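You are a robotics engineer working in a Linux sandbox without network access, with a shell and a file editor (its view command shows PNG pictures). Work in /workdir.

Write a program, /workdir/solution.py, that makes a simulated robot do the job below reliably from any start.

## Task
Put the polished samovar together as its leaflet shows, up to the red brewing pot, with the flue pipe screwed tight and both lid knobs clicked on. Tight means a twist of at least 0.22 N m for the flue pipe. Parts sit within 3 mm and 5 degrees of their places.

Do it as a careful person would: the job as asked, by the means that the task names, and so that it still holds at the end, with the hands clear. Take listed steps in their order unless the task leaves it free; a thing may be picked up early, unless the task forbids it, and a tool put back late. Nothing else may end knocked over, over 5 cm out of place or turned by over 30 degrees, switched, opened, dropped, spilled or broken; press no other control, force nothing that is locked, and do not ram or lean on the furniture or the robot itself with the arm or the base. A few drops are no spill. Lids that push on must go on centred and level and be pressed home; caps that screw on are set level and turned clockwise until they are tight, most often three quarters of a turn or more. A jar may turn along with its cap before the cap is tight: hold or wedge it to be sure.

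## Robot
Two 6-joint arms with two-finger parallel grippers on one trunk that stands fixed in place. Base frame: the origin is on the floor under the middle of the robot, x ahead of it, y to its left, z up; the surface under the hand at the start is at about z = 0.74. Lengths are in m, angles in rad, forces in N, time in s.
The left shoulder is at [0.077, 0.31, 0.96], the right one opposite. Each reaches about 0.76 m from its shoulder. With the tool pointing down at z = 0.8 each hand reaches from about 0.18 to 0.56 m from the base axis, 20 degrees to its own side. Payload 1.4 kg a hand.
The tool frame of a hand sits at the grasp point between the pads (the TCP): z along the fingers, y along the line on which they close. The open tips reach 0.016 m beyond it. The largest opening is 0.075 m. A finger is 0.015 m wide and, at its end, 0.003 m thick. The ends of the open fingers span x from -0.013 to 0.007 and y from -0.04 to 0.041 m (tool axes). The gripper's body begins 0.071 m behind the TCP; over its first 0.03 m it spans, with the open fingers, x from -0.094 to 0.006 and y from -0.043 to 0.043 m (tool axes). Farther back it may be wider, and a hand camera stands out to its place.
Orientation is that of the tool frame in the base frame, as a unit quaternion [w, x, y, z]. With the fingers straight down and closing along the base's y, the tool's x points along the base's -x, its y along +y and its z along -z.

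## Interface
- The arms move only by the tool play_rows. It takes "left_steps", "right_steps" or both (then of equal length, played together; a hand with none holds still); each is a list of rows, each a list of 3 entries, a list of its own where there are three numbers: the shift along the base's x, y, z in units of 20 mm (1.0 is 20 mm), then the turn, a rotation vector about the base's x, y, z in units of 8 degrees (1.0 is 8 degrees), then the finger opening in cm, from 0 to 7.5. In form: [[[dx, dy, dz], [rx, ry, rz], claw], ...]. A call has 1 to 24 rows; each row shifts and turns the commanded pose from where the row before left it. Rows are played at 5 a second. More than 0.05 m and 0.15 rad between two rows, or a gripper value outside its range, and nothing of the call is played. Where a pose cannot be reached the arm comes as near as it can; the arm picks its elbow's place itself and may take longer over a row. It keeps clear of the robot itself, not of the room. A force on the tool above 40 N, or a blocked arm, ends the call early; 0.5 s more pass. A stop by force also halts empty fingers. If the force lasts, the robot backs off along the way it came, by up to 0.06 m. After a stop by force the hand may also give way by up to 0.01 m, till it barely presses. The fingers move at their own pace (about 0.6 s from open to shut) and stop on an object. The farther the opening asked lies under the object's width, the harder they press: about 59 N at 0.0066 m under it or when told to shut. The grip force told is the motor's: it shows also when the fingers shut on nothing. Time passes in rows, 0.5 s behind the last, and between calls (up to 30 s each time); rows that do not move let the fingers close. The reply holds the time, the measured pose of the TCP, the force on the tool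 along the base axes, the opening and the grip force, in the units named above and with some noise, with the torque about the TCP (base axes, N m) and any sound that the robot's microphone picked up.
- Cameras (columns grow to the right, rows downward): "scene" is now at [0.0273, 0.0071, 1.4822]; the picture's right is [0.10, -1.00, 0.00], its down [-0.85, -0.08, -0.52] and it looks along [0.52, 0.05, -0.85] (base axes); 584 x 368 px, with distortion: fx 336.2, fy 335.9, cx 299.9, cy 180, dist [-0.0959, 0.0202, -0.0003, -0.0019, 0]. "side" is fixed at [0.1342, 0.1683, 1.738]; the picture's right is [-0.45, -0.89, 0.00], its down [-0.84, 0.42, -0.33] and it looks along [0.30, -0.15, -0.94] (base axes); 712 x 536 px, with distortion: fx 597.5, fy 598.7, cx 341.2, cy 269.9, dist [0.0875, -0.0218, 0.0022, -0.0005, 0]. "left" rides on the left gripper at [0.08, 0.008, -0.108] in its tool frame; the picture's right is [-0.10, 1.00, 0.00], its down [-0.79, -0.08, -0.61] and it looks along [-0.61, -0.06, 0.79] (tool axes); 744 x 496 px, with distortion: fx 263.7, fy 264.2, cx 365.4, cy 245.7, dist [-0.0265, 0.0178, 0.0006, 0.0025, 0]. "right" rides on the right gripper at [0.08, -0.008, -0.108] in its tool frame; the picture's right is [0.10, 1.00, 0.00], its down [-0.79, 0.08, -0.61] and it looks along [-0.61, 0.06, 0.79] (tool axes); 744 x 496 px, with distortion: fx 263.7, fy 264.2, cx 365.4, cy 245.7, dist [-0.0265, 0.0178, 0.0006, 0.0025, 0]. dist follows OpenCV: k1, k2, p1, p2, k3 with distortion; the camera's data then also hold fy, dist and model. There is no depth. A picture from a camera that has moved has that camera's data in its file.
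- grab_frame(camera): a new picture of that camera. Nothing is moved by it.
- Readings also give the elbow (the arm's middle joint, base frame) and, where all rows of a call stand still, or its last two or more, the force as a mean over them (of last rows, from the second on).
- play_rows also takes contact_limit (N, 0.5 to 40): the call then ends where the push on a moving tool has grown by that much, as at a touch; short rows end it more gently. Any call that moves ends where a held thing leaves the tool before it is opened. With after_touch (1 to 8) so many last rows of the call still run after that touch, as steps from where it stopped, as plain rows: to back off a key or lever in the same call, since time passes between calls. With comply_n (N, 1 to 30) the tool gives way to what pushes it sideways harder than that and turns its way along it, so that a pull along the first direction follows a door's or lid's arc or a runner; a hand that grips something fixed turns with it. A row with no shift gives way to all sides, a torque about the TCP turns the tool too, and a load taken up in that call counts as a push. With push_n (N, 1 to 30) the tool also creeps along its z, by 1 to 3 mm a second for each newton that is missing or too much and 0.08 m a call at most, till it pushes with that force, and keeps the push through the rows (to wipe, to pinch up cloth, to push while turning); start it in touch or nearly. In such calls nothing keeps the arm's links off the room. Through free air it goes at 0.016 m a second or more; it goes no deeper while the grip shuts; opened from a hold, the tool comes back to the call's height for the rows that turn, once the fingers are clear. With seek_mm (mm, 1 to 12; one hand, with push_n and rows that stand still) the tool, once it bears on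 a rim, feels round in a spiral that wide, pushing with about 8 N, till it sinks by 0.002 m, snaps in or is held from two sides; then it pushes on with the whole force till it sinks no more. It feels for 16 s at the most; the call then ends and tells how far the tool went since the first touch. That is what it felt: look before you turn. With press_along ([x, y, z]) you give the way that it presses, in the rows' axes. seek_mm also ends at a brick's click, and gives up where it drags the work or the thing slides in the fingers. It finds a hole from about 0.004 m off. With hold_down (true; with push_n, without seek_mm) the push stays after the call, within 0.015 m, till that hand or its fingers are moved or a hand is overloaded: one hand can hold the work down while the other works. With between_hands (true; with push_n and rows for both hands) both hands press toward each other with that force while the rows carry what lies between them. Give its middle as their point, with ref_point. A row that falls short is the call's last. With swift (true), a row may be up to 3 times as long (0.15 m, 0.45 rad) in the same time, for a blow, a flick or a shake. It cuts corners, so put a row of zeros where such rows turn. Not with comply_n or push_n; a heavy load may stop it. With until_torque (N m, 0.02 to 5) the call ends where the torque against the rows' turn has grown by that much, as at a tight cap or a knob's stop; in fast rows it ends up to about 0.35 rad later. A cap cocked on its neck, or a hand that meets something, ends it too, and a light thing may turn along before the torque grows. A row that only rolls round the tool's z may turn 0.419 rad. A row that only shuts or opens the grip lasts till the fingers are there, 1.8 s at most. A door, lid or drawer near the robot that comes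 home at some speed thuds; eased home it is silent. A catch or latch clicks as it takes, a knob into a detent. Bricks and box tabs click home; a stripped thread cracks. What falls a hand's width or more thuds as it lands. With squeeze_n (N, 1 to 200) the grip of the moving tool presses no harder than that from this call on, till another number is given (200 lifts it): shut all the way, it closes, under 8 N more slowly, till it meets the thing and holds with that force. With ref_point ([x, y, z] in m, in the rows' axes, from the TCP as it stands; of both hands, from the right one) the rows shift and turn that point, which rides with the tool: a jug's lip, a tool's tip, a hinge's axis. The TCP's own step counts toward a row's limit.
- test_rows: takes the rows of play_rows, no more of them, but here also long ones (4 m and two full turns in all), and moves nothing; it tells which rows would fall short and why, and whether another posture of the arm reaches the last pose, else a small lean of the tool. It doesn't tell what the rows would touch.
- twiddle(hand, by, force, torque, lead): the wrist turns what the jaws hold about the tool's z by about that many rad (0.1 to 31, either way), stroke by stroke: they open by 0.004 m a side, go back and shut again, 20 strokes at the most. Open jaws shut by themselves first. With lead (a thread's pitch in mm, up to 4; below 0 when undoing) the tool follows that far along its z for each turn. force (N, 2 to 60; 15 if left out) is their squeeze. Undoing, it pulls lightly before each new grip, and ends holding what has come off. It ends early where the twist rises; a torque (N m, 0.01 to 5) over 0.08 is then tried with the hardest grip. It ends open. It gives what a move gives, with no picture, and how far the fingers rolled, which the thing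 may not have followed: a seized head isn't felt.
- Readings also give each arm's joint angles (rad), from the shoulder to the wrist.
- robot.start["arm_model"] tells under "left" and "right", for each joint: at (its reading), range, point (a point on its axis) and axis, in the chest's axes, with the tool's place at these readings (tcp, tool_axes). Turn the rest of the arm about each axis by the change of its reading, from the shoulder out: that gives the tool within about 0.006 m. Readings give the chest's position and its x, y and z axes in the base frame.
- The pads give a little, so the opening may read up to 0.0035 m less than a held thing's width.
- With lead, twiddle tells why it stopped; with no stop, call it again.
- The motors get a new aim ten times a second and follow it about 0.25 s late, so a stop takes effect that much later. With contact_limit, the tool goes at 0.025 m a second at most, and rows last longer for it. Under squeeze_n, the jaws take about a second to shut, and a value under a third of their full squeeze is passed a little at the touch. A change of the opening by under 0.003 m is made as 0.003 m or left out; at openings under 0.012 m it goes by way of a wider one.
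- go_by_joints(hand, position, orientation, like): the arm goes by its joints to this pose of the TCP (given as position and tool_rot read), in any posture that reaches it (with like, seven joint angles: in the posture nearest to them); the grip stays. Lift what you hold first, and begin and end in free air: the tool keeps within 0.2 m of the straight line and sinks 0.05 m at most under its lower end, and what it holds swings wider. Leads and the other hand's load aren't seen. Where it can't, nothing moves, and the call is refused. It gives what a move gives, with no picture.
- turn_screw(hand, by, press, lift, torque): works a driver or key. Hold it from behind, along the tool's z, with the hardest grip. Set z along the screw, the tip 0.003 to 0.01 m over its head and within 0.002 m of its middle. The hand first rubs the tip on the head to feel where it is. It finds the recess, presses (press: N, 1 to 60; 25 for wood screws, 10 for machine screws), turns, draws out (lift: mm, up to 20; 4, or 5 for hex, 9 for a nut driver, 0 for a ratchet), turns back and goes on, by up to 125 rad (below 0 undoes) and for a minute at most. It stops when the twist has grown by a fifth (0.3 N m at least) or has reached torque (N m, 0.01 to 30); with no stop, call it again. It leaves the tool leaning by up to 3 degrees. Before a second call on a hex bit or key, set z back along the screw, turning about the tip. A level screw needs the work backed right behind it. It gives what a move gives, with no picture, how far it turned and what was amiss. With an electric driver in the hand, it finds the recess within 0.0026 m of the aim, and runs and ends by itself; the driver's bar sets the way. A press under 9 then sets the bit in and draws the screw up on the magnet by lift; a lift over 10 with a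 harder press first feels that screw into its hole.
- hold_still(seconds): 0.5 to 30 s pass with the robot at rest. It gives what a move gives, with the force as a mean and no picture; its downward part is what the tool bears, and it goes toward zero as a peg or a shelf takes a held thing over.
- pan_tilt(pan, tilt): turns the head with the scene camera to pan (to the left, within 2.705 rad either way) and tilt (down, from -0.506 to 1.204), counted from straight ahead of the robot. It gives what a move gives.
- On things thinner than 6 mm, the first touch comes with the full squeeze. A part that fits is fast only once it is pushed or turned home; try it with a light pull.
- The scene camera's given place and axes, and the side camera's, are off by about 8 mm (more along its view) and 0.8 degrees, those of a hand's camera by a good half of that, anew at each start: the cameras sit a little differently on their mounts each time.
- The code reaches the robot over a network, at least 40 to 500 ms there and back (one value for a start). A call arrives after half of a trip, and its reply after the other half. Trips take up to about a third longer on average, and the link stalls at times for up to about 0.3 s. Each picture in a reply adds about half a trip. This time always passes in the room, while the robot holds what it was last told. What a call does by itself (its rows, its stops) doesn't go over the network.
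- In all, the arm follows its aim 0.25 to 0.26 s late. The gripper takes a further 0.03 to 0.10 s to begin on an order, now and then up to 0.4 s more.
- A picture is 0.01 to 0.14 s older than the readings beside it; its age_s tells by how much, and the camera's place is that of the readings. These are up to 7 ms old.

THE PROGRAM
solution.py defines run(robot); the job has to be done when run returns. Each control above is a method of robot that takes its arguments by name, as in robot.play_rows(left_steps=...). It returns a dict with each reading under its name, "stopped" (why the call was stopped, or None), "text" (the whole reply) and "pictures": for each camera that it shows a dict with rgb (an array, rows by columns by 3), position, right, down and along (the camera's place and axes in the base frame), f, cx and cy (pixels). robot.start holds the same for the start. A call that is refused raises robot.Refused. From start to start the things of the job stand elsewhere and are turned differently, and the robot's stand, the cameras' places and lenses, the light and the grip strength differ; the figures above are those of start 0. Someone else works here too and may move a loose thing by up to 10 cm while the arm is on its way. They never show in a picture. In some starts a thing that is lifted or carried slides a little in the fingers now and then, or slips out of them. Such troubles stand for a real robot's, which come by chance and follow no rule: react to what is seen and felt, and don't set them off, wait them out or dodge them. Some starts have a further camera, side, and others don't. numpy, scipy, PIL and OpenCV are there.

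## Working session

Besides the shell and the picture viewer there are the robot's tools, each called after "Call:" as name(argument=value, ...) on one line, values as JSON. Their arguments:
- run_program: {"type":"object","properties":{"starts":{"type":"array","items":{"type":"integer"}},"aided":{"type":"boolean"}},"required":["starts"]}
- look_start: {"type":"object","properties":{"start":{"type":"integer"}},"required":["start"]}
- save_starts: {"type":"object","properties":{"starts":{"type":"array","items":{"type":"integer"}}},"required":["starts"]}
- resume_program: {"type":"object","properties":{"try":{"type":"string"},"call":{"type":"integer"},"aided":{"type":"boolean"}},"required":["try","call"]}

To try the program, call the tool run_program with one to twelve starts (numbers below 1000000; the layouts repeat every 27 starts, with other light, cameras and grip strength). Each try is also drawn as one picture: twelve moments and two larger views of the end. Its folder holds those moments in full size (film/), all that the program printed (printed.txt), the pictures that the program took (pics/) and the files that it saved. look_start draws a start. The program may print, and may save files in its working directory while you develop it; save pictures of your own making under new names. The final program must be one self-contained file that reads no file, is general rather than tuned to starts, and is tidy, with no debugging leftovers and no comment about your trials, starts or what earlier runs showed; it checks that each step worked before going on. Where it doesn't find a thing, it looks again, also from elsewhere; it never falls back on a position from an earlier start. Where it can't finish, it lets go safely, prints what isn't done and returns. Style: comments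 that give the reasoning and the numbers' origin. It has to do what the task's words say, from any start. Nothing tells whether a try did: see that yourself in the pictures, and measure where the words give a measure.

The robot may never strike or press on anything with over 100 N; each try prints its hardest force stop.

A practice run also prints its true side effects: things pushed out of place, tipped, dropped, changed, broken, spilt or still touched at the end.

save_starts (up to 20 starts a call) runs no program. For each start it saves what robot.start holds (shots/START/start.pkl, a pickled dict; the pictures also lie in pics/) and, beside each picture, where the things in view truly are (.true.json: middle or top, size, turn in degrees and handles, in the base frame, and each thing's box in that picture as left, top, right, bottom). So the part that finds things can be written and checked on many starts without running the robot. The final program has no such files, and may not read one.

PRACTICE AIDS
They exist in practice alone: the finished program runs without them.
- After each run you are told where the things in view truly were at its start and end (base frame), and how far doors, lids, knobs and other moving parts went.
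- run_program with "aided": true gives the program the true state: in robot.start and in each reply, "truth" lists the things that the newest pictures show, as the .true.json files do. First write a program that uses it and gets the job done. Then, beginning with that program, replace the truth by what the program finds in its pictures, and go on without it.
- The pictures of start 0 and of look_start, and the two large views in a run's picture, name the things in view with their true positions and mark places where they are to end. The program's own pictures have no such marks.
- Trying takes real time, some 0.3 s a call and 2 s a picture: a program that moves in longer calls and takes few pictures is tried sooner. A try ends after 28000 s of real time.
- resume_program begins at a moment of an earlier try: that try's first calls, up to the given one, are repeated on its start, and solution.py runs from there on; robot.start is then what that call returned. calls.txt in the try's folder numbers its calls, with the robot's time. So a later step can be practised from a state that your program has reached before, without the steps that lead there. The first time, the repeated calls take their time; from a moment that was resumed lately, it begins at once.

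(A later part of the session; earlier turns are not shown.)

```bash
cd /workdir && wc -l src/*.py && cat src/m_job.py
```

```text
   122 src/a_math.py
   216 src/b_solid.py
   108 src/c_arm.py
   107 src/d_shapes.py
   203 src/e_picture.py
   290 src/f_world.py
   143 src/g_motion.py
   161 src/h_parts.py
   255 src/i_space.py
   166 src/j_a_search.py
   155 src/j_eyes.py
   224 src/k_work.py
    85 src/l_survey.py
   360 src/m_job.py
  2595 total
# ----------------------------------------------------------------------------
# The job
# ----------------------------------------------------------------------------

class Seat:
    """Where a part belongs (mm), in the frame of the part `on` that centres it. They meet `entry` mm above
    that, and the part stands `proud` till it is fastened."""

    def __init__(self, kind, on, at, entry, proud=0, rot=np.eye(3), grips=None):
        self.kind, self.on, self.rot, self.grips = kind, on, rot, grips
        self.at, self.entry, self.proud = np.array(at) * MM, entry * MM, proud * MM


SEATS = [  # in the leaflet's order
    Seat(RING, FOOT, (0, 0, 30), 10),
    Seat(URN, FOOT, (0, 0, 47), 18),
    Seat(PIPE, FOOT, (0, 0, 58), 14, proud=8, grips=[PIPE_END]),
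    Seat(HANDLE, URN, (81, 0, 89.8), 11, rot=rot_x(np.pi / 2)),
    Seat(HANDLE, URN, (-81, 0, 89.8), 11, rot=rot_x(np.pi / 2)),
    Seat(KEY, URN, (0, -86, 27.2), 19),
    Seat(LID, PIPE, (0, 0, 95), 32),
    Seat(KNOB, LID, (44, 0, 13), 8.5, proud=1.5, grips=KNOB_SIDES),
    Seat(KNOB, LID, (-44, 0, 13), 8.5, proud=1.5, grips=KNOB_SIDES),
    Seat(CROWN, PIPE, (0, 0, 121), 15),
    Seat(POT, CROWN, (0, 0, 22), 7),
    Seat(CAP, POT, (0, 0, 51), 7),
]


class Job(Survey):
    def __init__(self, robot):
        super().__init__(robot)
        self.loose = [thing for thing in self.world.things if thing.kind.kg]
        self.site = None
        self.ghost = []  # clouds of points where the samovar is going to stand

    def on_table(self, margin, nearest):
        """Spots that are `margin` inside the table's edges, and at least `nearest` ahead of the robot."""
        return GRID[np.all([GRID @ out < edge - margin for out, edge in self.world.table_edges], 0) & (GRID[..., 0] >= nearest)]

    def free_places(self, thing, rests):
        """Poses on the table, tilted by `rests`, in which `thing` has room: a list for each spot, the handiest first."""
        others = [other.skin() for other in self.world.things if other is not thing]
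        taken = cKDTree(thinned(np.vstack(others + self.world.clutter + self.ghost)[:, :2], 5 * MM))
        lies = [thing.kind.on_table(pose(rot_x(rest * DEG))) for rest in rests]
        radius = max(length(apply(T, thing.shape.coarse_skin)[:, :2]).max() for T in lies)
        grid = self.on_table(0.7 * radius + 15 * MM, 0.26)
        room = taken.query(grid)[0]
        # An arm works best about 0.33 m from its shoulder.
        reach = np.min([length(grid - shoulder(side)[:2]) for side in SIDES], 0)
        merit = np.where(room > 25 * MM, np.minimum(room, radius + 0.06) - 2 * np.square(reach - 0.33), -FAR)
        while merit.max() > -FAR:
            spot = np.r_[grid[merit.argmax()], 0]
            merit[length(grid - spot[:2]) < 0.05] = -FAR
            poses = [turned(pose(at=spot), steps) @ T for T in lies for steps in range(0, TURNS, 2)]
            yield [each for each in poses if taken.query(apply(each, thing.shape.coarse_skin)[:, :2])[0].min() > 14 * MM]

    def shift(self, thing, move):
        """Carries out a move that ends on the table."""
        self.pick(thing, move)
        self.lower(move.arm, lambda: move.goal)
        self.leave(move.arm)

    def stopover(self, planner, onward=lambda T: 0, as_it_is=False, above=0):
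        """The best move to a free place, or to `above` m over one, counting the cost `onward(pose)` of going on from there."""
        thing, best, spots = planner.thing, Move(), 0
        picks, rests, tilt = planner.picks(), thing.kind.rests, angle_between(thing.pose()[:3, 2], EZ) / DEG
        if abs(tilt - rests[0]) < 20 and thing.parent not in self.arms:
            rests = rests[:1]
        # What lies on its head is laid over as far as a hand can lean, and falls the rest of the way.
        rests = [tilt] if as_it_is else [rest if abs(tilt - rest) < 105 else tilt - 76 for rest in rests if rest < tilt + 105]
        for poses in self.free_places(thing, rests) if picks else ():
            for T in (shifted(each, above * EZ) for each in poses):
                move = planner.best(picks, [T] if T[2, 2] > 0.9 else thing.kind.alike(T))
                if move.cost < best.cost and (cost := move.cost + onward(move.goal)) < best.cost:
                    best = dataclasses.replace(move, cost=cost)
            spots += bool(best)
            if best.cost < picks[0].cost + 3 * spots:
                break
        return best

    def free_hands(self, but=None):
        for arm in self.arms:
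            if arm.held and arm.held is not but:
                self.set_aside(arm.held)

    def holder_places(self):
        """The poses to which the holder may be slid: well within 5 cm and 30 degrees of where it was found."""
        middle = pose(at=self.the(HOLDER).middle())
        return [shifted(middle, 36 * MM * way[:3, 0]) @ pose(rot_z(turn * DEG)) @ inverse(middle) @ self.the(HOLDER).pose()
                for way in spins(360, 30) for turn in (-18, 0, 18)]

    def slide_holder(self, thing):
        """Slides the holder, to bring `thing` on it within reach, or else to clear the way to `thing`."""
        holder, planner = self.the(HOLDER), Planner(thing, but=self.world.things)
        load = [each for each in holder.group() if each is not thing]
        others = [each for each in self.world.things if not each.rides_on(holder)]

        def start(T):
            return T @ thing.local if thing.parent is holder else thing.pose()

        def met(T):
            return [other for other in others if holder.shape.distance(apply(inverse(T), other.skin()), 12 * MM).min() < 12 * MM]

        def cost(T):
            moved = [apply(T @ inverse(holder.pose()), each.skin()) for each in load]
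            return Planner(thing, but=[holder, *self.loose], also=moved).pick_cost(start(T)) + len(met(T))

        places = [T for T in self.holder_places if planner.picks(start(T))
                  and all(other in self.loose and other is not thing for other in met(T))]
        if not places or cost(goal := min(places, key=cost)) == np.inf and thing in others:
            raise Setback(f"no hand can get at {thing}")
        for other in met(goal):
            self.set_aside(other, 1)
        move = self.prepare(holder, [goal])
        self.grasp(holder, move)
        move.arm.glide(goal @ inverse(holder.local), pace=3 * MM)
        self.leave(move.arm)

    def make_way(self, thing, depth):
        """Sets aside a part that keeps the hands from `thing`."""
        near = sorted((other for other in self.loose if other is not thing),
                      key=lambda other: length(other.middle() - thing.middle()))[:5]
        for group in (group for count in (1, 2) for group in itertools.combinations(near, count)):
            if depth < 2 and Planner(thing, but=group).picks():
                return self.set_aside(group[0], depth + 1)
        if depth or thing.kind is HOLDER:
            raise Setback(f"no hand can get at {thing}")
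        self.slide_holder(thing)

    def set_aside(self, thing, depth=0):
        self.free_hands(but=thing)
        for _ in range(2):
            if not Planner(thing).picks():
                self.make_way(thing, depth)
        planner = Planner(thing)
        move = (self.stopover(planner, Planner(thing, also=self.ghost).pick_cost) or self.stopover(planner, as_it_is=True)
                or self.stopover(planner, as_it_is=True, above=12 * MM))  # the fingertips may reach below a small part
        if not move:
            raise Setback(f"there is no room to set {thing} aside")
        self.shift(thing, move)

    def prepare(self, thing, goals, rise=HOVER, grips=None):
        """A move that takes `thing` to one of `goals`, with one of `grips`. If there is none, makes one
        possible: by setting the thing down elsewhere to grip it anew, or by clearing away what is in the way."""
        def direct(start=None):
            return planner.best(planner.picks(start, grips), goals, rise)

        self.free_hands(but=thing)
        for _ in range(4):
            planner = Planner(thing)
            if not planner.picks():
                self.make_way(thing, 0)
            elif move := direct():
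                return move
            elif thing not in self.loose:
                break
            elif move := self.stopover(planner, lambda T: direct(T).cost):
                self.shift(thing, move)
            else:
                self.set_aside(thing)
        raise Setback(f"no hand can take {thing} to its place")

    def choose_site(self):
        """The urn's pose over the table: with its tap to the robot, in reach of both arms, and where
        the fewest parts have to make way."""
        def in_the_way(site):
            outline = cKDTree(apply(site, URN.shape.coarse_skin)[:, :2])
            near = [thing for thing in self.loose if thing.kind not in (FOOT, RING, URN)
                    and outline.query(thing.middle()[:2])[0] < 40 * MM]
            return len({*near, *self.lying_on(site)})

        def nearer_shoulder(point):
            return min(map(shoulder, SIDES), key=lambda each: length(point - each))[:2]

        # The foot's pads lie 46 mm from its middle. To screw the pipe, a hand has to point straight
        # down at z = 0.93, which it can up to 0.42 m from its shoulder.
        spots = self.on_table(56 * MM, 0.32)
        reach = length(spots - nearer_shoulder(self.the(PIPE).middle() + 0.1 * EY))
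        costs = np.square((spots - [0.34, 0.03]) / [0.06, 0.07]).sum(1) + 300 * np.maximum(reach - 0.4, 0)
        facing = nearer_shoulder(self.the(HOLDER).middle())
        sites = [(costs[k], pose(rot_z(bearing(facing - spots[k]) + np.pi / 2), (*spots[k], TABLE_Z))) for k in costs.argsort()[:450:3]]
        return min(sites, key=lambda site: site[0] + in_the_way(site[1]))[1]

    def lying_on(self, site):
        return [thing for thing in self.loose if thing.kind is not FOOT
                and length(apply(thing.pose(), thing.shape.coarse_skin)[:, :2] - site[:2, 3]).min() < 74 * MM]

    def place_foot(self):
        foot, self.ghost = self.the(FOOT), []
        self.free_hands(but=foot)
        self.site = site = self.choose_site()
        self.ghost = [apply(site, kind.shape.skin + height * MM * EZ) for kind, height in ((URN, 47), (POT, 201))]
        for thing in self.lying_on(site):
            self.set_aside(thing)
        self.shift(foot, self.prepare(foot, FOOT.alike(site)))
        self.loose.remove(foot)

    def clear_round_site(self):
        """Sets aside the parts that the hands could hardly get at once the urn stands."""
        for thing in self.loose:
            if thing.kind is not URN and length(thing.middle() - self.the(FOOT).middle()) < 0.2:
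                now, later = (Planner(thing, but=self.loose, also=also).picks() for also in ((), self.ghost))
                if now and (len(later) < len(now) / 6 or later[0].cost > now[0].cost + 2):
                    self.set_aside(thing)

    def stand_ready(self, thing, seat):
        """Stands `thing` upright where a hand can take it to its seat with the grip that this needs."""
        def ready(start=None):
            return planner.best(planner.picks(start, seat.grips), thing.kind.alike(self.pose_of(seat)), seat.entry + 20 * MM)

        for _ in range(3):
            planner = Planner(thing)
            if ready():
                return
            good = (poses for poses in self.free_places(thing, [0]) if poses and ready(poses[0]))
            self.shift(thing, self.prepare(thing, sum(itertools.islice(good, 3), [])))
            self.examine(thing)
        raise Setback(f"{thing} does not stay upright")

    def pose_of(self, seat):
        """The urn is turned to suit the foot's six pads, and every later part to suit the urn."""
        yaw = bearing(self.the(URN).pose()[:, 0])
        if seat.kind in (RING, URN):
            yaw = bearing(self.site[:, 0])
            yaw += wrap(bearing(self.the(FOOT).pose()[:, 0]) - yaw, np.pi / 3)
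        at = apply(self.the(seat.on).pose(), seat.at)
        if seat.kind in (POT, CAP):  # half way back to the samovar's axis, or errors would add up along the stack
            at[:2] = (at + self.the(PIPE).middle())[:2] / 2
        return pose(rot_z(yaw) @ seat.rot, at)

    def nearest_fit(self, thing, seat):
        return min(thing.kind.alike(self.pose_of(seat)), key=lambda T: length(change_between(T, thing.pose())))

    def sits(self, thing, seat):
        """Whether it is well within the 3 mm and 5 degrees asked for."""
        off = change_between(self.nearest_fit(thing, seat), thing.pose())
        # These are centred and level once they are down, though a gleaming rim may make them look tilted.
        if thing.kind in (RING, CROWN, CAP) and off[2] < 0.4 * MM:
            return length(off[:3]) < 4.5 * MM
        turn = off[3:5] if thing.kind.fold == TURNS else off[3:]
        return length(off[:3]) < 2.4 * MM and length(turn) < 3.7 * DEG

    def bring(self, thing, seat):
        """Puts `thing` into its seat, and keeps hold of it."""
        kind, self.world.heard = thing.kind, ""
        if kind is URN:
            self.clear_round_site()
        if kind is PIPE:
            self.stand_ready(thing, seat)
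        turns = kind.alike(pose())
        if kind is KEY and not any(pick.grip in KEY_BOW for pick in Planner(thing, but=self.loose).picks()):
            turns = spins(360, 15)  # it has fallen over: it goes in at any angle, and is turned at the next attempt
        move = self.prepare(thing, self.pose_of(seat) @ turns, seat.entry + 20 * MM, seat.grips)
        turn = min(turns, key=lambda T: np.abs(self.pose_of(seat) @ T - move.goal).sum())
        self.pick(thing, move)
        self.lower(move.arm, lambda: self.pose_of(seat) @ turn, self.the(seat.on), seat.entry, seat.proud)
        thing.seat = seat

    def fit(self, seat):
        under = self.the(seat.on)
        thing = min((thing for thing in self.loose if thing.kind is seat.kind),
                    key=lambda thing: (thing.parent not in self.arms, length(thing.middle() - self.pose_of(seat)[:3, 3])))
        if not thing.seat:
            self.bring(thing, seat)
        elif picks := Planner(thing).picks(grips=seat.grips):
            self.grasp(thing, picks[0])
        else:
            raise Setback(f"no hand can get at {thing} in its seat")
        arm, fast = thing.parent, thing.kind is PIPE
        if thing.kind is PIPE:
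            self.screw_tight(arm, lambda: self.pose_of(seat), under)
            # The last turn may have taken the foot along, with the urn or without it.
            self.world.loosen(under, spread((6, 6, 0), 0))
            self.world.loosen(self.the(URN), spread(0, (0, 0, 8)))
            Poll(under, spins(115, 6, first=-66)).count([self.eyes.picture(each) for each in self.busy])
        if thing.kind is KNOB:
            fast = self.click_on(arm)
        self.leave(arm, under, fast)
        if not fast and not self.sits(thing, seat):
            thing.seat = None
            raise Setback(f"{thing} does not sit right")
        # Now its seat tells its height and tilt better than the pictures do.
        self.world.loosen(thing, spread(0.7, 1))
        self.world.insist(under, thing, self.nearest_fit(thing, seat),
                          spread((0.4 if fast else 1.5,) * 2 + (0.3,), (0.3, 0.3, 999)), pose(at=thing.middle()))
        self.loose.remove(thing)

    def look_in_seat(self, seat, picture, thing):
        """A part that is not on the table may have fallen into its seat."""
        if seat and not thing.found and thing.kind is seat.kind:
            under, before = self.the(seat.on), self.world.state()
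            self.world.reset(thing, under, inverse(under.pose()) @ shifted(self.pose_of(seat), seat.proud / 2 * EZ), spread(3, 5))
            if not Poll(thing, thing.mix_ups()).count([picture]):
                return self.world.restore(before)
            thing.set_found(True)
            thing.seat = seat if seat.proud else None

    def back_off(self):
        """Gets the hand clear after a setback. It keeps what it carries, but lifts nothing that may be fastened."""
        for arm in self.busy[:1]:
            arm.balked.append(arm.pose())
            with contextlib.suppress(Setback):
                arm.send([arm.command])  # fingers that are empty now shut
            if arm.has_dropped():
                arm.held.set_found(False)
                self.let_go(arm, None)
            elif arm.held and (arm.held.seat or arm.held.kind is HOLDER):
                self.let_go(arm, arm.held.seat and self.the(arm.held.seat.on))
            elif not arm.held and arm.grip:
                arm.set_opening(arm.grip.opening)
            with contextlib.suppress(Setback):
                self.park(self.other(arm))
            if arm.pose()[2, 3] < 1.03:
                self.rise(arm, 60 * MM)

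    def persist(self, seat=None):
        """Does one step of the leaflet, as often as it takes. The first step, without a seat, is the foot's."""
        for attempt in range(8):
            try:
                if attempt:
                    self.back_off()
                if attempt or seat:
                    self.eyes.glance()
                if self.missing():
                    self.find_all(functools.partial(self.look_in_seat, seat))
                for thing in sorted(self.loose, key=lambda thing: thing.middle()[1]):
                    if not thing.examined:
                        if thing.parent in self.arms:
                            self.set_aside(thing)
                        self.examine(thing)
                return self.fit(seat) if seat else self.place_foot()
            except Setback as setback:
                print(f"Trying again: {setback}")
        raise Stuck("too many setbacks")

    def withdraw(self):
        """Sets down what is held, and parks the arms."""
        self.ghost = []
        for attempt in range(5):
            with contextlib.suppress(Setback):
                if attempt or self.loose:
                    self.back_off()
                self.free_hands()
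                for arm in self.busy[::-1] + self.arms:
                    self.park(arm)
                return


def run(robot):
    job = Job(robot)
    try:
        for seat in [None, *SEATS]:
            job.persist(seat)
    except Exception as reason:  # whatever has gone wrong, the hands still have to let go safely
        print(f"Giving up: {reason}. Not fitted: {', '.join(map(str, job.loose))}.")
    job.withdraw()
```

```bash
cd /workdir && cat src/j_eyes.py
```

```text
# ----------------------------------------------------------------------------
# Looking
# ----------------------------------------------------------------------------

GONE = 0.2  # the quality of fit under which a thing is surely not there


class Eyes:
    def __init__(self, robot, world):
        self.robot, self.world = robot, world
        self.head = Body(world, None, pose())
        self.head_camera = Body(world, self.head, pose(), spread((8, 8, 14), 0.8))
        for arm in world.arms:
            self.see_fingers(arm, Picture(robot.start["pictures"][arm.side], arm.camera))

    def see_fingers(self, arm, picture):
        """The fingers show how the camera sits on its mount."""
        for finger in arm.fingers.values():
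            self.world.sight([picture], finger)

    def picture(self, arm=None):
        """A new picture from a hand, or from the head."""
        def grab(name, camera):
            return Picture(self.robot.grab_frame(camera=name)["pictures"][name], camera)

        if not arm:
            picture = grab("scene", self.head_camera)
            self.head.local = picture.told
            return picture
        # A picture is a little older than the place told with it, so the arm has to be at rest.
        for attempt in range(4):
            if attempt:
                arm.take_in(self.robot.hold_still(seconds=0.5))
            picture = grab(arm.side, arm.camera)
            off = change_between(arm.reading @ arm.mount, picture.told)
            if length(off[:3]) < 2.5 * MM:
                arm.mount = nudged(arm.mount, 0.05 * off)  # single readings are rounded; their mean is not
                break
        arm.read_pose(picture.told @ inverse(arm.mount))
        arm.renew_play()
        if not arm.held:
            self.see_fingers(arm, picture)
        return picture

    def take_stock(self, picture, enough=99, but=(), within=FAR):
        """Places the camera by the things that show best, till `enough` of them fit. Gives up those that
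        are not where they were."""
        world, eye, qualities = self.world, picture.camera.pose()[:3, 3], {}
        for thing in sorted(world.things, key=lambda t: length(t.middle() - eye) / np.sqrt(t.shape.radius)):
            # The leaflet's drawings are known too roughly to go by, and so is the pipe till its ends are told apart.
            rough = thing.kind is LEAFLET or thing.kind is PIPE and not thing.examined
            if (enough and thing.found and thing not in but and not rough
                    and isinstance(thing.root(), Thing) and length(thing.middle() - eye) < within
                    and (quality := world.sight([picture], thing)) is not None):
                qualities[thing] = quality
                enough -= quality > FITS
        for thing in world.things:
            group = thing.group()
            best = max(qualities.get(each, 0) for each in group)
            if (thing.found and not (thing.seat and thing.parent) and best < FITS and group[0] in qualities
                    and world.in_plain_view(picture, group[0])
                    and (self.track([picture], group[0], thing) or 0) < FITS and best < GONE):
                thing.set_found(False, maybe_hidden=True)

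    def glance(self):
        """Takes stock from the head. Its view is always the same, so its errors would add up in the filter."""
        before = self.world.state()
        self.take_stock(self.picture())
        self.world.restore(before)

    def track(self, pictures, seen, moved):
        """Fits the thing `seen`, allowing that `moved` has been pushed a little or has slid in the fingers."""
        def guess():
            if isinstance(moved.parent, Linkage):
                self.world.loosen(moved, spread((3, 0.7, 5), (2, 5, 2)), moved.parent.pose() @ pose(at=PAD))
            elif moved.parent:
                self.world.loosen(moved, spread(3, 5))
            else:
                self.world.loosen(moved, spread((5, 5, 0.1), (0.1, 0.1, 8)), pose(at=moved.pose()[:3, 3]))
            return 0.12 if isinstance(moved.parent, Thing) else 0.05  # by so much it has to fit better
        return self.world.sight(pictures, seen, [lambda: 0, guess])

    def views(self, arms, but):
        """New pictures from these hands, each placed by two things other than those in `but`."""
        pictures = [self.picture(arm) for arm in arms]
        for picture in pictures:
            self.take_stock(picture, 2, but)
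        return pictures

    def look(self, arms, thing, under=None):
        """Fits `thing`, and the part `under` it, to new pictures from these hands. Gives them, and the thing's quality."""
        pictures = self.views(arms, but=[thing, under])
        if under:
            self.track(pictures, under, under.root())
        return pictures, self.track(pictures, thing.group()[0], thing)

    def check(self, arms, thing, under=None):
        """Looks, and gives `thing` up if it is not there."""
        pictures, quality = self.look(arms, thing, under)
        if quality is not None and quality < CHANCE:
            thing.set_found(False, maybe_hidden=isinstance(thing.parent, Thing))
            raise Setback(f"{thing} is not where it should be")
        return pictures

    def search(self, arm=None):
        """Takes a picture, and looks in it for all that is missing."""
        self.take_stock(picture := self.picture(arm))
        for thing in self.world.things:
            if thing.maybe_hidden:
                thing.set_found(True)
                if not (self.world.in_plain_view(picture, largest := thing.group()[0])
                        and (self.world.sight([picture], largest) or 0) > FITS):
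                    thing.set_found(False, maybe_hidden=True)
        if not arm:
            self.world.sight([picture], self.world.trunk)
        search = Search(self.world, picture)
        for thing in self.world.things:
            if not thing.found and (thing.parent is None or thing.parent.found):
                search.find(thing)
        return search


class Poll:
    """Tells which way round a thing lies. Each of `turns`, a change of its pose, is tried in each
    view, and the evidence adds up. `lead` is by how many edge points the best is ahead."""

    def __init__(self, thing, turns):
        self.thing, self.world, self.turns = thing, thing.world, np.array(turns)
        self.votes, self.lead = np.zeros(len(turns)), 0.0

    def guess(self, by):
        self.world.turn(self.thing, by)
        if self.thing.kind.fold < TURNS:
            self.world.loosen(self.thing, spread(0.5, (0, 0, 8)))
        elif len(self.turns) > 1:  # a fit with its ends mixed up has left it some millimetres off
            self.world.loosen(self.thing, spread((4.5, 4.5, 1), (1.5, 1.5, 5)), pose(at=self.thing.middle()))
        return 0

    def count(self, pictures, to_beat=0.0):
        """Whether the thing fits these pictures in some way. Takes the best way, if its lead is over `to_beat`."""
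        seen = self.thing.group()[0]
        trials = [trial for by in self.turns for trial in self.world.trials(pictures, seen, [lambda: self.guess(by)])]
        if len(trials) < len(self.turns) or max(trial.quality for trial in trials) < FITS:
            return False
        self.votes += [trial.evidence for trial in trials]
        best = self.votes.argmax()
        same, near = seen.kind.alike(trials[best].pose), (14 if seen.kind.fold < TURNS else 45) * DEG
        rivals = [all(length(change_between(T, trial.pose)[3:]) > near for T in same) for trial in trials]
        self.lead = self.votes[best] - self.votes[rivals].max(initial=0)
        if self.lead > to_beat and trials[best].quality > FITS:
            self.world.restore(trials[best].state)
            self.turns = inverse(self.turns[best]) @ self.turns
        return True
```

```bash
cd /workdir && cat src/k_work.py src/l_survey.py
```

```text
# ----------------------------------------------------------------------------
# Picking and placing
# ----------------------------------------------------------------------------

PARKED = np.array([1.3, -0.1, 1.75, 1.2, 0, 0])  # out to the side, clear of the table and of the head's view
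OVERLOOK = np.array([-0.5, 0.1, 1.6, 1.2, 0, 0])  # high over the middle of the table


def clearing(tool, thing):
    """How far the tool has to rise for its fingertips to be just above the thing."""
    return (thing.skin() @ way_in(tool)).max() - (apply(tool, TIP_CORNERS) @ way_in(tool)).min() + 6 * MM


class Hands:
    def __init__(self, robot):
        self.robot, self.world = robot, World()
        self.arms = [Arm(robot, self.world, side) for side in SIDES]
        self.eyes = Eyes(robot, self.world)
        self.busy = []  # the arm at work, and the other if it is watching

    def other(self, arm):
        return next(each for each in self.arms if each is not arm)

    def missing(self):
        return [thing for thing in self.world.things if not thing.found]

    def expect_all(self):
        for thing in self.missing():
            raise Setback(f"{thing} has been moved")

    def go(self, arm, posture):
        if slack(posture) < 0 or not (way := Space(arm).way_to(posture)):
            raise Setback(f"the {arm.side} arm finds no way")
        arm.follow(way, 25 * MM if arm.held else 35 * MM)

    def park(self, arm):
        if np.abs(arm.q - arm.mirrored(PARKED)).max() > 0.15:
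            self.go(arm, arm.mirrored(PARKED))

    def travel(self, arm, T):
        self.park(self.other(arm))
        self.busy = [arm]
        self.go(arm, arm.posture(T))

    def watch(self, thing, T, tools):
        """One camera is unsure of distance. So the other hand looks at `thing`, at T, from another side,
        where it is out of the way of a hand that works at the poses `tools`."""
        arm, other = self.busy[0], self.other(self.busy[0])
        blocking = [item for tool in tools for item in arm.shapes(arm.posture(tool))]
        _, view = viewpoint([other], thing, T, 55 * DEG, [arm.camera.pose()[:3, 3]], blocking)
        if view is not None and (way := Space(other).way_to(other.posture(view))):
            other.follow(way, 35 * MM)
            self.busy = [arm, other]

    def grasp(self, thing, move):
        arm, grip = move.arm, move.grip

        def tool(height):
            T = thing.pose() @ grip.askew @ move.tool
            return shifted(T, height * way_in(T))

        # The fingers take their new opening at once, so they must have room for that where they are.
        space = Space(arm)
        if min(space.gaps(arm.q, each, 6 * MM).min() for each in np.linspace(arm.opening, grip.opening, 6)) < 5 * MM:
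            self.park(arm)
        arm.grip, arm.opening, clear = grip, grip.opening, clearing(tool(0), thing)
        self.travel(arm, tool(max(HOVER, clear)))
        self.world.loosen(thing, spread((0.7, 0.7, 0), (0, 0, 1)), pose(at=thing.middle()))
        self.eyes.take_stock(self.eyes.picture(arm), within=0.33)
        self.expect_all()
        for _ in range(3):
            arm.settle(tool(clear), within=1.2 * MM)
            self.eyes.check([arm], thing)
            if length((tool(clear) - arm.pose())[:2, 3]) < 2 * MM:
                break
        arm.settle(tool(0), within=1 * MM)
        arm.set_opening(max(grip.width - 10 * MM, 0), step=8 * MM)
        if abs(arm.width + 1 * MM - grip.width) > 3 * MM:
            thing.call_in_doubt()
            raise Setback(f"the fingers have not got hold of {thing}")
        self.take_hold(arm, thing)
        thing.local = thing.local @ grip.askew

    def pick(self, thing, move):
        """Takes `thing`, unless it is in the hand already, and lifts it clear."""
        arm, under = move.arm, thing.parent
        if arm.held is thing:
            return
        self.grasp(thing, move)
        low = arm.pose()
        self.rise(arm, HOVER)
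        _, quality = self.eyes.look([arm], thing)
        # If it looks wrong again and again, that is rather a matter of the light.
        if quality is not None and quality < FITS - 0.06 * thing.put_back:
            thing.put_back += 1
            thing.call_in_doubt()
            arm.glide(low, pace=4 * MM)
            self.leave(arm, under)
            raise Setback(f"{thing} has shifted in the fingers")

    def take_hold(self, arm, thing):
        self.world.attach(thing, arm)
        self.world.loosen(thing, spread((0.4, 1.5, 0.4), (2.5, 1, 2.5)), arm.pose() @ pose(at=PAD))
        arm.held, arm.load, arm.opening = thing, thing.kind.kg, 0

    def let_go(self, arm, parent):
        thing = arm.held
        self.world.attach(thing, parent)
        self.world.loosen(thing, spread(1, 2))
        arm.held, arm.load = None, 0.0
        arm.follow([arm.q], 5 * MM)  # without the load the arm would spring up
        arm.opening = arm.width
        arm.set_opening(arm.grip.opening, step=15 * MM)

    def rise(self, arm, by):
        """Lifts the hand, as far as it has room."""
        for share in (1, 0.85, 0.7, 0.4):
            T = shifted(arm.pose(), share * by * way_in(arm.pose()))
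            if slack(arm.posture(T)) > 0.02:
                return arm.glide(T)

    def leave(self, arm, under=None, fast=False):
        """Lets go of the held thing, draws back, and sees that it has stayed, unless it is `fast`."""
        thing = arm.held
        self.let_go(arm, under)
        if under:
            self.world.loosen(under.root(), spread((0.5, 0.5, 0), (0, 0, 0.5)))
        else:
            self.rests(thing)
        self.rise(arm, max(HOVER, clearing(arm.pose(), thing) + 6 * MM))
        (self.eyes.look if fast else self.eyes.check)(self.busy, thing, under)

    def rests(self, thing):
        """Takes it as known that `thing` rests on the table."""
        level = pose(at=thing.middle())
        self.world.loosen(thing, spread((0, 0, 2), (2, 2, 0)), level)
        self.world.insist(None, thing, thing.kind.at_rest(thing.pose()), spread((999, 999, 0.3), (0.2, 0.2, 999)), level)

    def lower(self, arm, goal, under=None, entry=0.0, proud=0.0):
        """Brings the held thing down to the pose `goal()`, on the part `under` or on the table. It meets
        that part `entry` m above this pose, and comes to rest `proud` m above it."""
        thing = arm.held

        def tool(height, aside=0, steps=0):
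            return shifted(turned(goal(), steps), height * EZ + aside) @ inverse(thing.local)

        def miss():
            return (thing.pose() - goal())[:3, 3]

        self.expect_all()
        self.travel(arm, tool(entry + 20 * MM))
        swept = [tool(0, 0, steps) for steps in range(0, TURNS, 2 if arm.grip is PIPE_END else TURNS)]
        self.watch(thing, shifted(goal(), entry * EZ),
                   [arm.pose()] + [T for T in swept + [tool(55 * MM)] if slack(arm.posture(T)) > 0])
        self.eyes.look(self.busy, thing, under)
        self.expect_all()
        for attempt in range(7):
            aside = min(attempt, 1) * 1.3 * MM * rot_z(2.4 * attempt) @ EX
            for _ in range(4):
                arm.settle(tool(entry + 5 * MM, aside), within=0.6 * MM if under else 3 * MM)
                self.eyes.look(self.busy, thing, under)
                if length((miss() - aside)[:2]) < 0.8 * MM or not under:
                    break
            # The arm is soft, so a step that is blocked presses with a few newtons only.
            height, last = miss()[2], FAR
            while height > proud + 0.8 * MM and last - height > 1.5 * MM:
                arm.glide(tool(max(height - 7 * MM, proud - 1.5 * MM), aside), pace=3 * MM)
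                height, last = miss()[2], height
            arm.bear_down(3)
            if miss()[2] > proud + 2 * MM:
                self.world.loosen(thing, spread(1, 1.5))
                pictures, _ = self.eyes.look(self.busy, thing, under)
                if attempt == 1 and under and under.kind in (URN, LID):  # they may have been turned unnoticed
                    Poll(under, spins(85, 6, first=-42)).count(pictures, to_beat=2.5)
            if miss()[2] < proud + (2.5 if under else 8) * MM:
                return
        thing.call_in_doubt()
        raise Setback(f"{thing} does not go in")

    def click_on(self, arm):
        """Presses a knob ever harder till it is heard to snap. Push fits take up to 25 N."""
        for push in range(8, 33, 4):
            if "snap" not in self.world.heard:
                arm.bear_down(push)
        arm.bear_down(2)
        return "snap" in self.world.heard

    def screw_tight(self, arm, goal, under):
        """Turns the pipe clockwise, stroke by stroke, till its twist is well over the 0.22 N m asked for."""
        pipe, twists = arm.held, [0.07]  # the wrist's own friction, in N m, which the median will tell better

        def rolled(T, angle):
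            axis = pose(at=goal()[:3, 3])
            return axis @ pose(rot_z(angle)) @ inverse(axis) @ T

        # Pushing down starts the thread. Once the twist rises, a harder push keeps the foot from
        # turning on the table; if it turns even so, the twist that it keeps up has to do.
        stiff = strained = 0
        for _ in range(30):
            T = arm.pose()
            while slack(arm.posture(T := rolled(T, -0.07 if stiff else -0.3))) > REACH_SLACK:
                T[2, 3] = arm.pose()[2, 3]
                arm.glide(T, push=15 + 2 * strained if stiff else 7)
                twist = arm.reply[arm.side + "_moment"][2]
                twists += [twist] * (twist < 0.2)
                twist -= np.median(twists)
                stiff = 4 if twist > 0.12 else max(stiff - 1, 0)
                strained += twist > 0.27
                if twist > 0.38 or strained > 5:
                    return arm.bear_down(2)
            self.let_go(arm, under)
            back = [arm.pose()]
            while slack(arm.posture(T := rolled(back[-1], 0.15))) > REACH_SLACK:
                back.append(T)
            arm.follow([arm.posture(T) for T in back], 10 * MM)
            self.world.loosen(under, spread((1, 1, 0), (0, 0, 1)))
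            self.eyes.look(self.busy, pipe, under.group()[0])
            turn = bearing(back[-1][:, 0]) - bearing(arm.grip.tools[0][:, 0])
            arm.settle(pose(rot_z(turn), np.r_[goal()[:2, 3], pipe.pose()[2, 3]]) @ arm.grip.tools[0], within=1 * MM)
            arm.set_opening(0)
            self.take_hold(arm, pipe)
        raise Setback("the flue pipe does not get tight")


# ----------------------------------------------------------------------------
# Getting to know where everything is
# ----------------------------------------------------------------------------

class Stuck(Exception):
    """The job cannot be finished."""


class Survey(Hands):
    def __init__(self, robot):
        super().__init__(robot)
        # Large things come first: what they explain in a picture cannot be taken for a small one.
        for kind in (LEAFLET, LID, FOOT, URN, POT, HOLDER, CROWN, RING, PIPE, CAP, KEY, KNOB, KNOB):
            Thing(self.world, kind)
        for x in FORKS:
            fork = pose(rot_x(np.pi / 2), np.array([x, 0, 16.6]) * MM)
            self.world.reset(Thing(self.world, HANDLE), self.the(HOLDER), fork, spread(0.7, 1))
        robot.pan_tilt(pan=0.08, tilt=0.95)  # takes in the table from the trunk to the top of the leaflet

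    def the(self, kind):
        return next(thing for thing in self.world.things if thing.kind is kind)

    def go_and_see(self, thing, T, slant, seen_from):
        """Takes a hand to a new view of `thing` at T, and adds it to the places `seen_from`. Gives that hand, if any."""
        tallest = max((min(2 * other.shape.radius, 0.14) for other in self.missing()), default=0)
        arm, tool = viewpoint([arm for arm in self.arms if not arm.held], thing, T, slant, seen_from,
                              lowest=TABLE_Z + tallest + 50 * MM)
        if arm:
            self.travel(arm, tool)
            seen_from.append(arm.camera.pose()[:3, 3])
        return arm

    def find_all(self, guess=lambda picture, thing: None):
        """Finds what is missing: from the head, then from the hands round its last place and behind the urn,
        then all over the table. `guess` may find it elsewhere than on the table."""
        for arm in self.arms:
            if not arm.held:
                self.park(arm)
        overview = self.eyes.search()
        for arm in self.arms:
            # Till its camera has seen the parts, a hand may be centimetres from where it is read to be.
            if self.world.doubt(None, arm)[3:].max() > 2 * DEG and self.the(URN).found + self.the(FOOT).found:
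                self.travel(arm, arm.frames_at(arm.mirrored(OVERLOOK))[-1])
                self.eyes.search(arm)
        for thing in self.missing():
            seen_from, lying = [], thing.kind.ways_to_lie(thing.kind.rests[0])[0]
            places = [] if thing.first_place is None else [thing.pose(), thing.kind.at_rest(thing.pose())] * 2
            places += [trial.pose for merit, trial in overview.finds(thing)[:2] if merit > 1.4]
            if self.the(URN).found:  # it is tall enough to hide another part from the head
                eye, rim = overview.picture.told[:3, 3], apply(self.the(URN).pose(), 0.11 * EZ)
                places += 2 * [shifted(lying, on_level(eye, np.array([rim - eye]), TABLE_Z)[0] * [1, 1, 0])]
            all_over = [shifted(lying, [x, y, 0]) for y in (-0.2, 0.1, 0.4) for x in (0.25, 0.55)]
            for slant, T in [*itertools.product([45], places), *itertools.product([15, 45], all_over)]:
                if not thing.found and (arm := self.go_and_see(thing, T, slant * DEG, seen_from)):
                    guess(self.eyes.search(arm).picture, thing)
                    del seen_from[:-2]
            if not thing.found:
                raise Stuck(f"{thing} cannot be found")
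        self.world.clutter = overview.clutter()
        self.world.table_edges = self.world.table_edges or list(overview.table_edges())

    def examine(self, thing):
        """Sees from close by that `thing` is there, which way round it lies and, if it has strayed, whether it lies flat."""
        poll, seen_from = Poll(thing, thing.mix_ups()), []
        enough = 2.5 if thing.kind in (FOOT, LID) else 8  # about half the lead that a good view gives
        slant = (66 if thing.kind is FOOT else 40) * DEG  # the foot's pads show only from low down
        if thing.strayed:
            self.world.loosen(thing, spread(4, 6), pose(at=thing.middle()))
        for view in range(4):
            if (poll.lead < enough or thing.strayed and view < 2) and (
                    arm := self.go_and_see(thing, thing.pose(), slant, seen_from)):
                pictures = self.eyes.views([arm], but=[thing])
                quality = FITS if poll.count(pictures) else self.eyes.track(pictures, thing, thing)
                # Any two grey lines can pass for the pipe's sides, but they give neither of its ends a lead.
                unproven = view == 3 and poll.lead <= (enough / 2 if thing.kind is PIPE else 0)
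                if unproven or quality is not None and quality < CHANCE:
                    thing.false_places.append(thing.middle())
                    thing.set_found(False, maybe_hidden=thing.parent is not None)
                    self.eyes.search(arm)
                    raise Setback(f"{thing} is not where it was seen")
        if thing.strayed and (np.abs(change_between(thing.pose(), thing.kind.at_rest(thing.pose()))) < spread(2.5, 5)).all():
            self.rests(thing)
        thing.examined, thing.strayed = True, False
```

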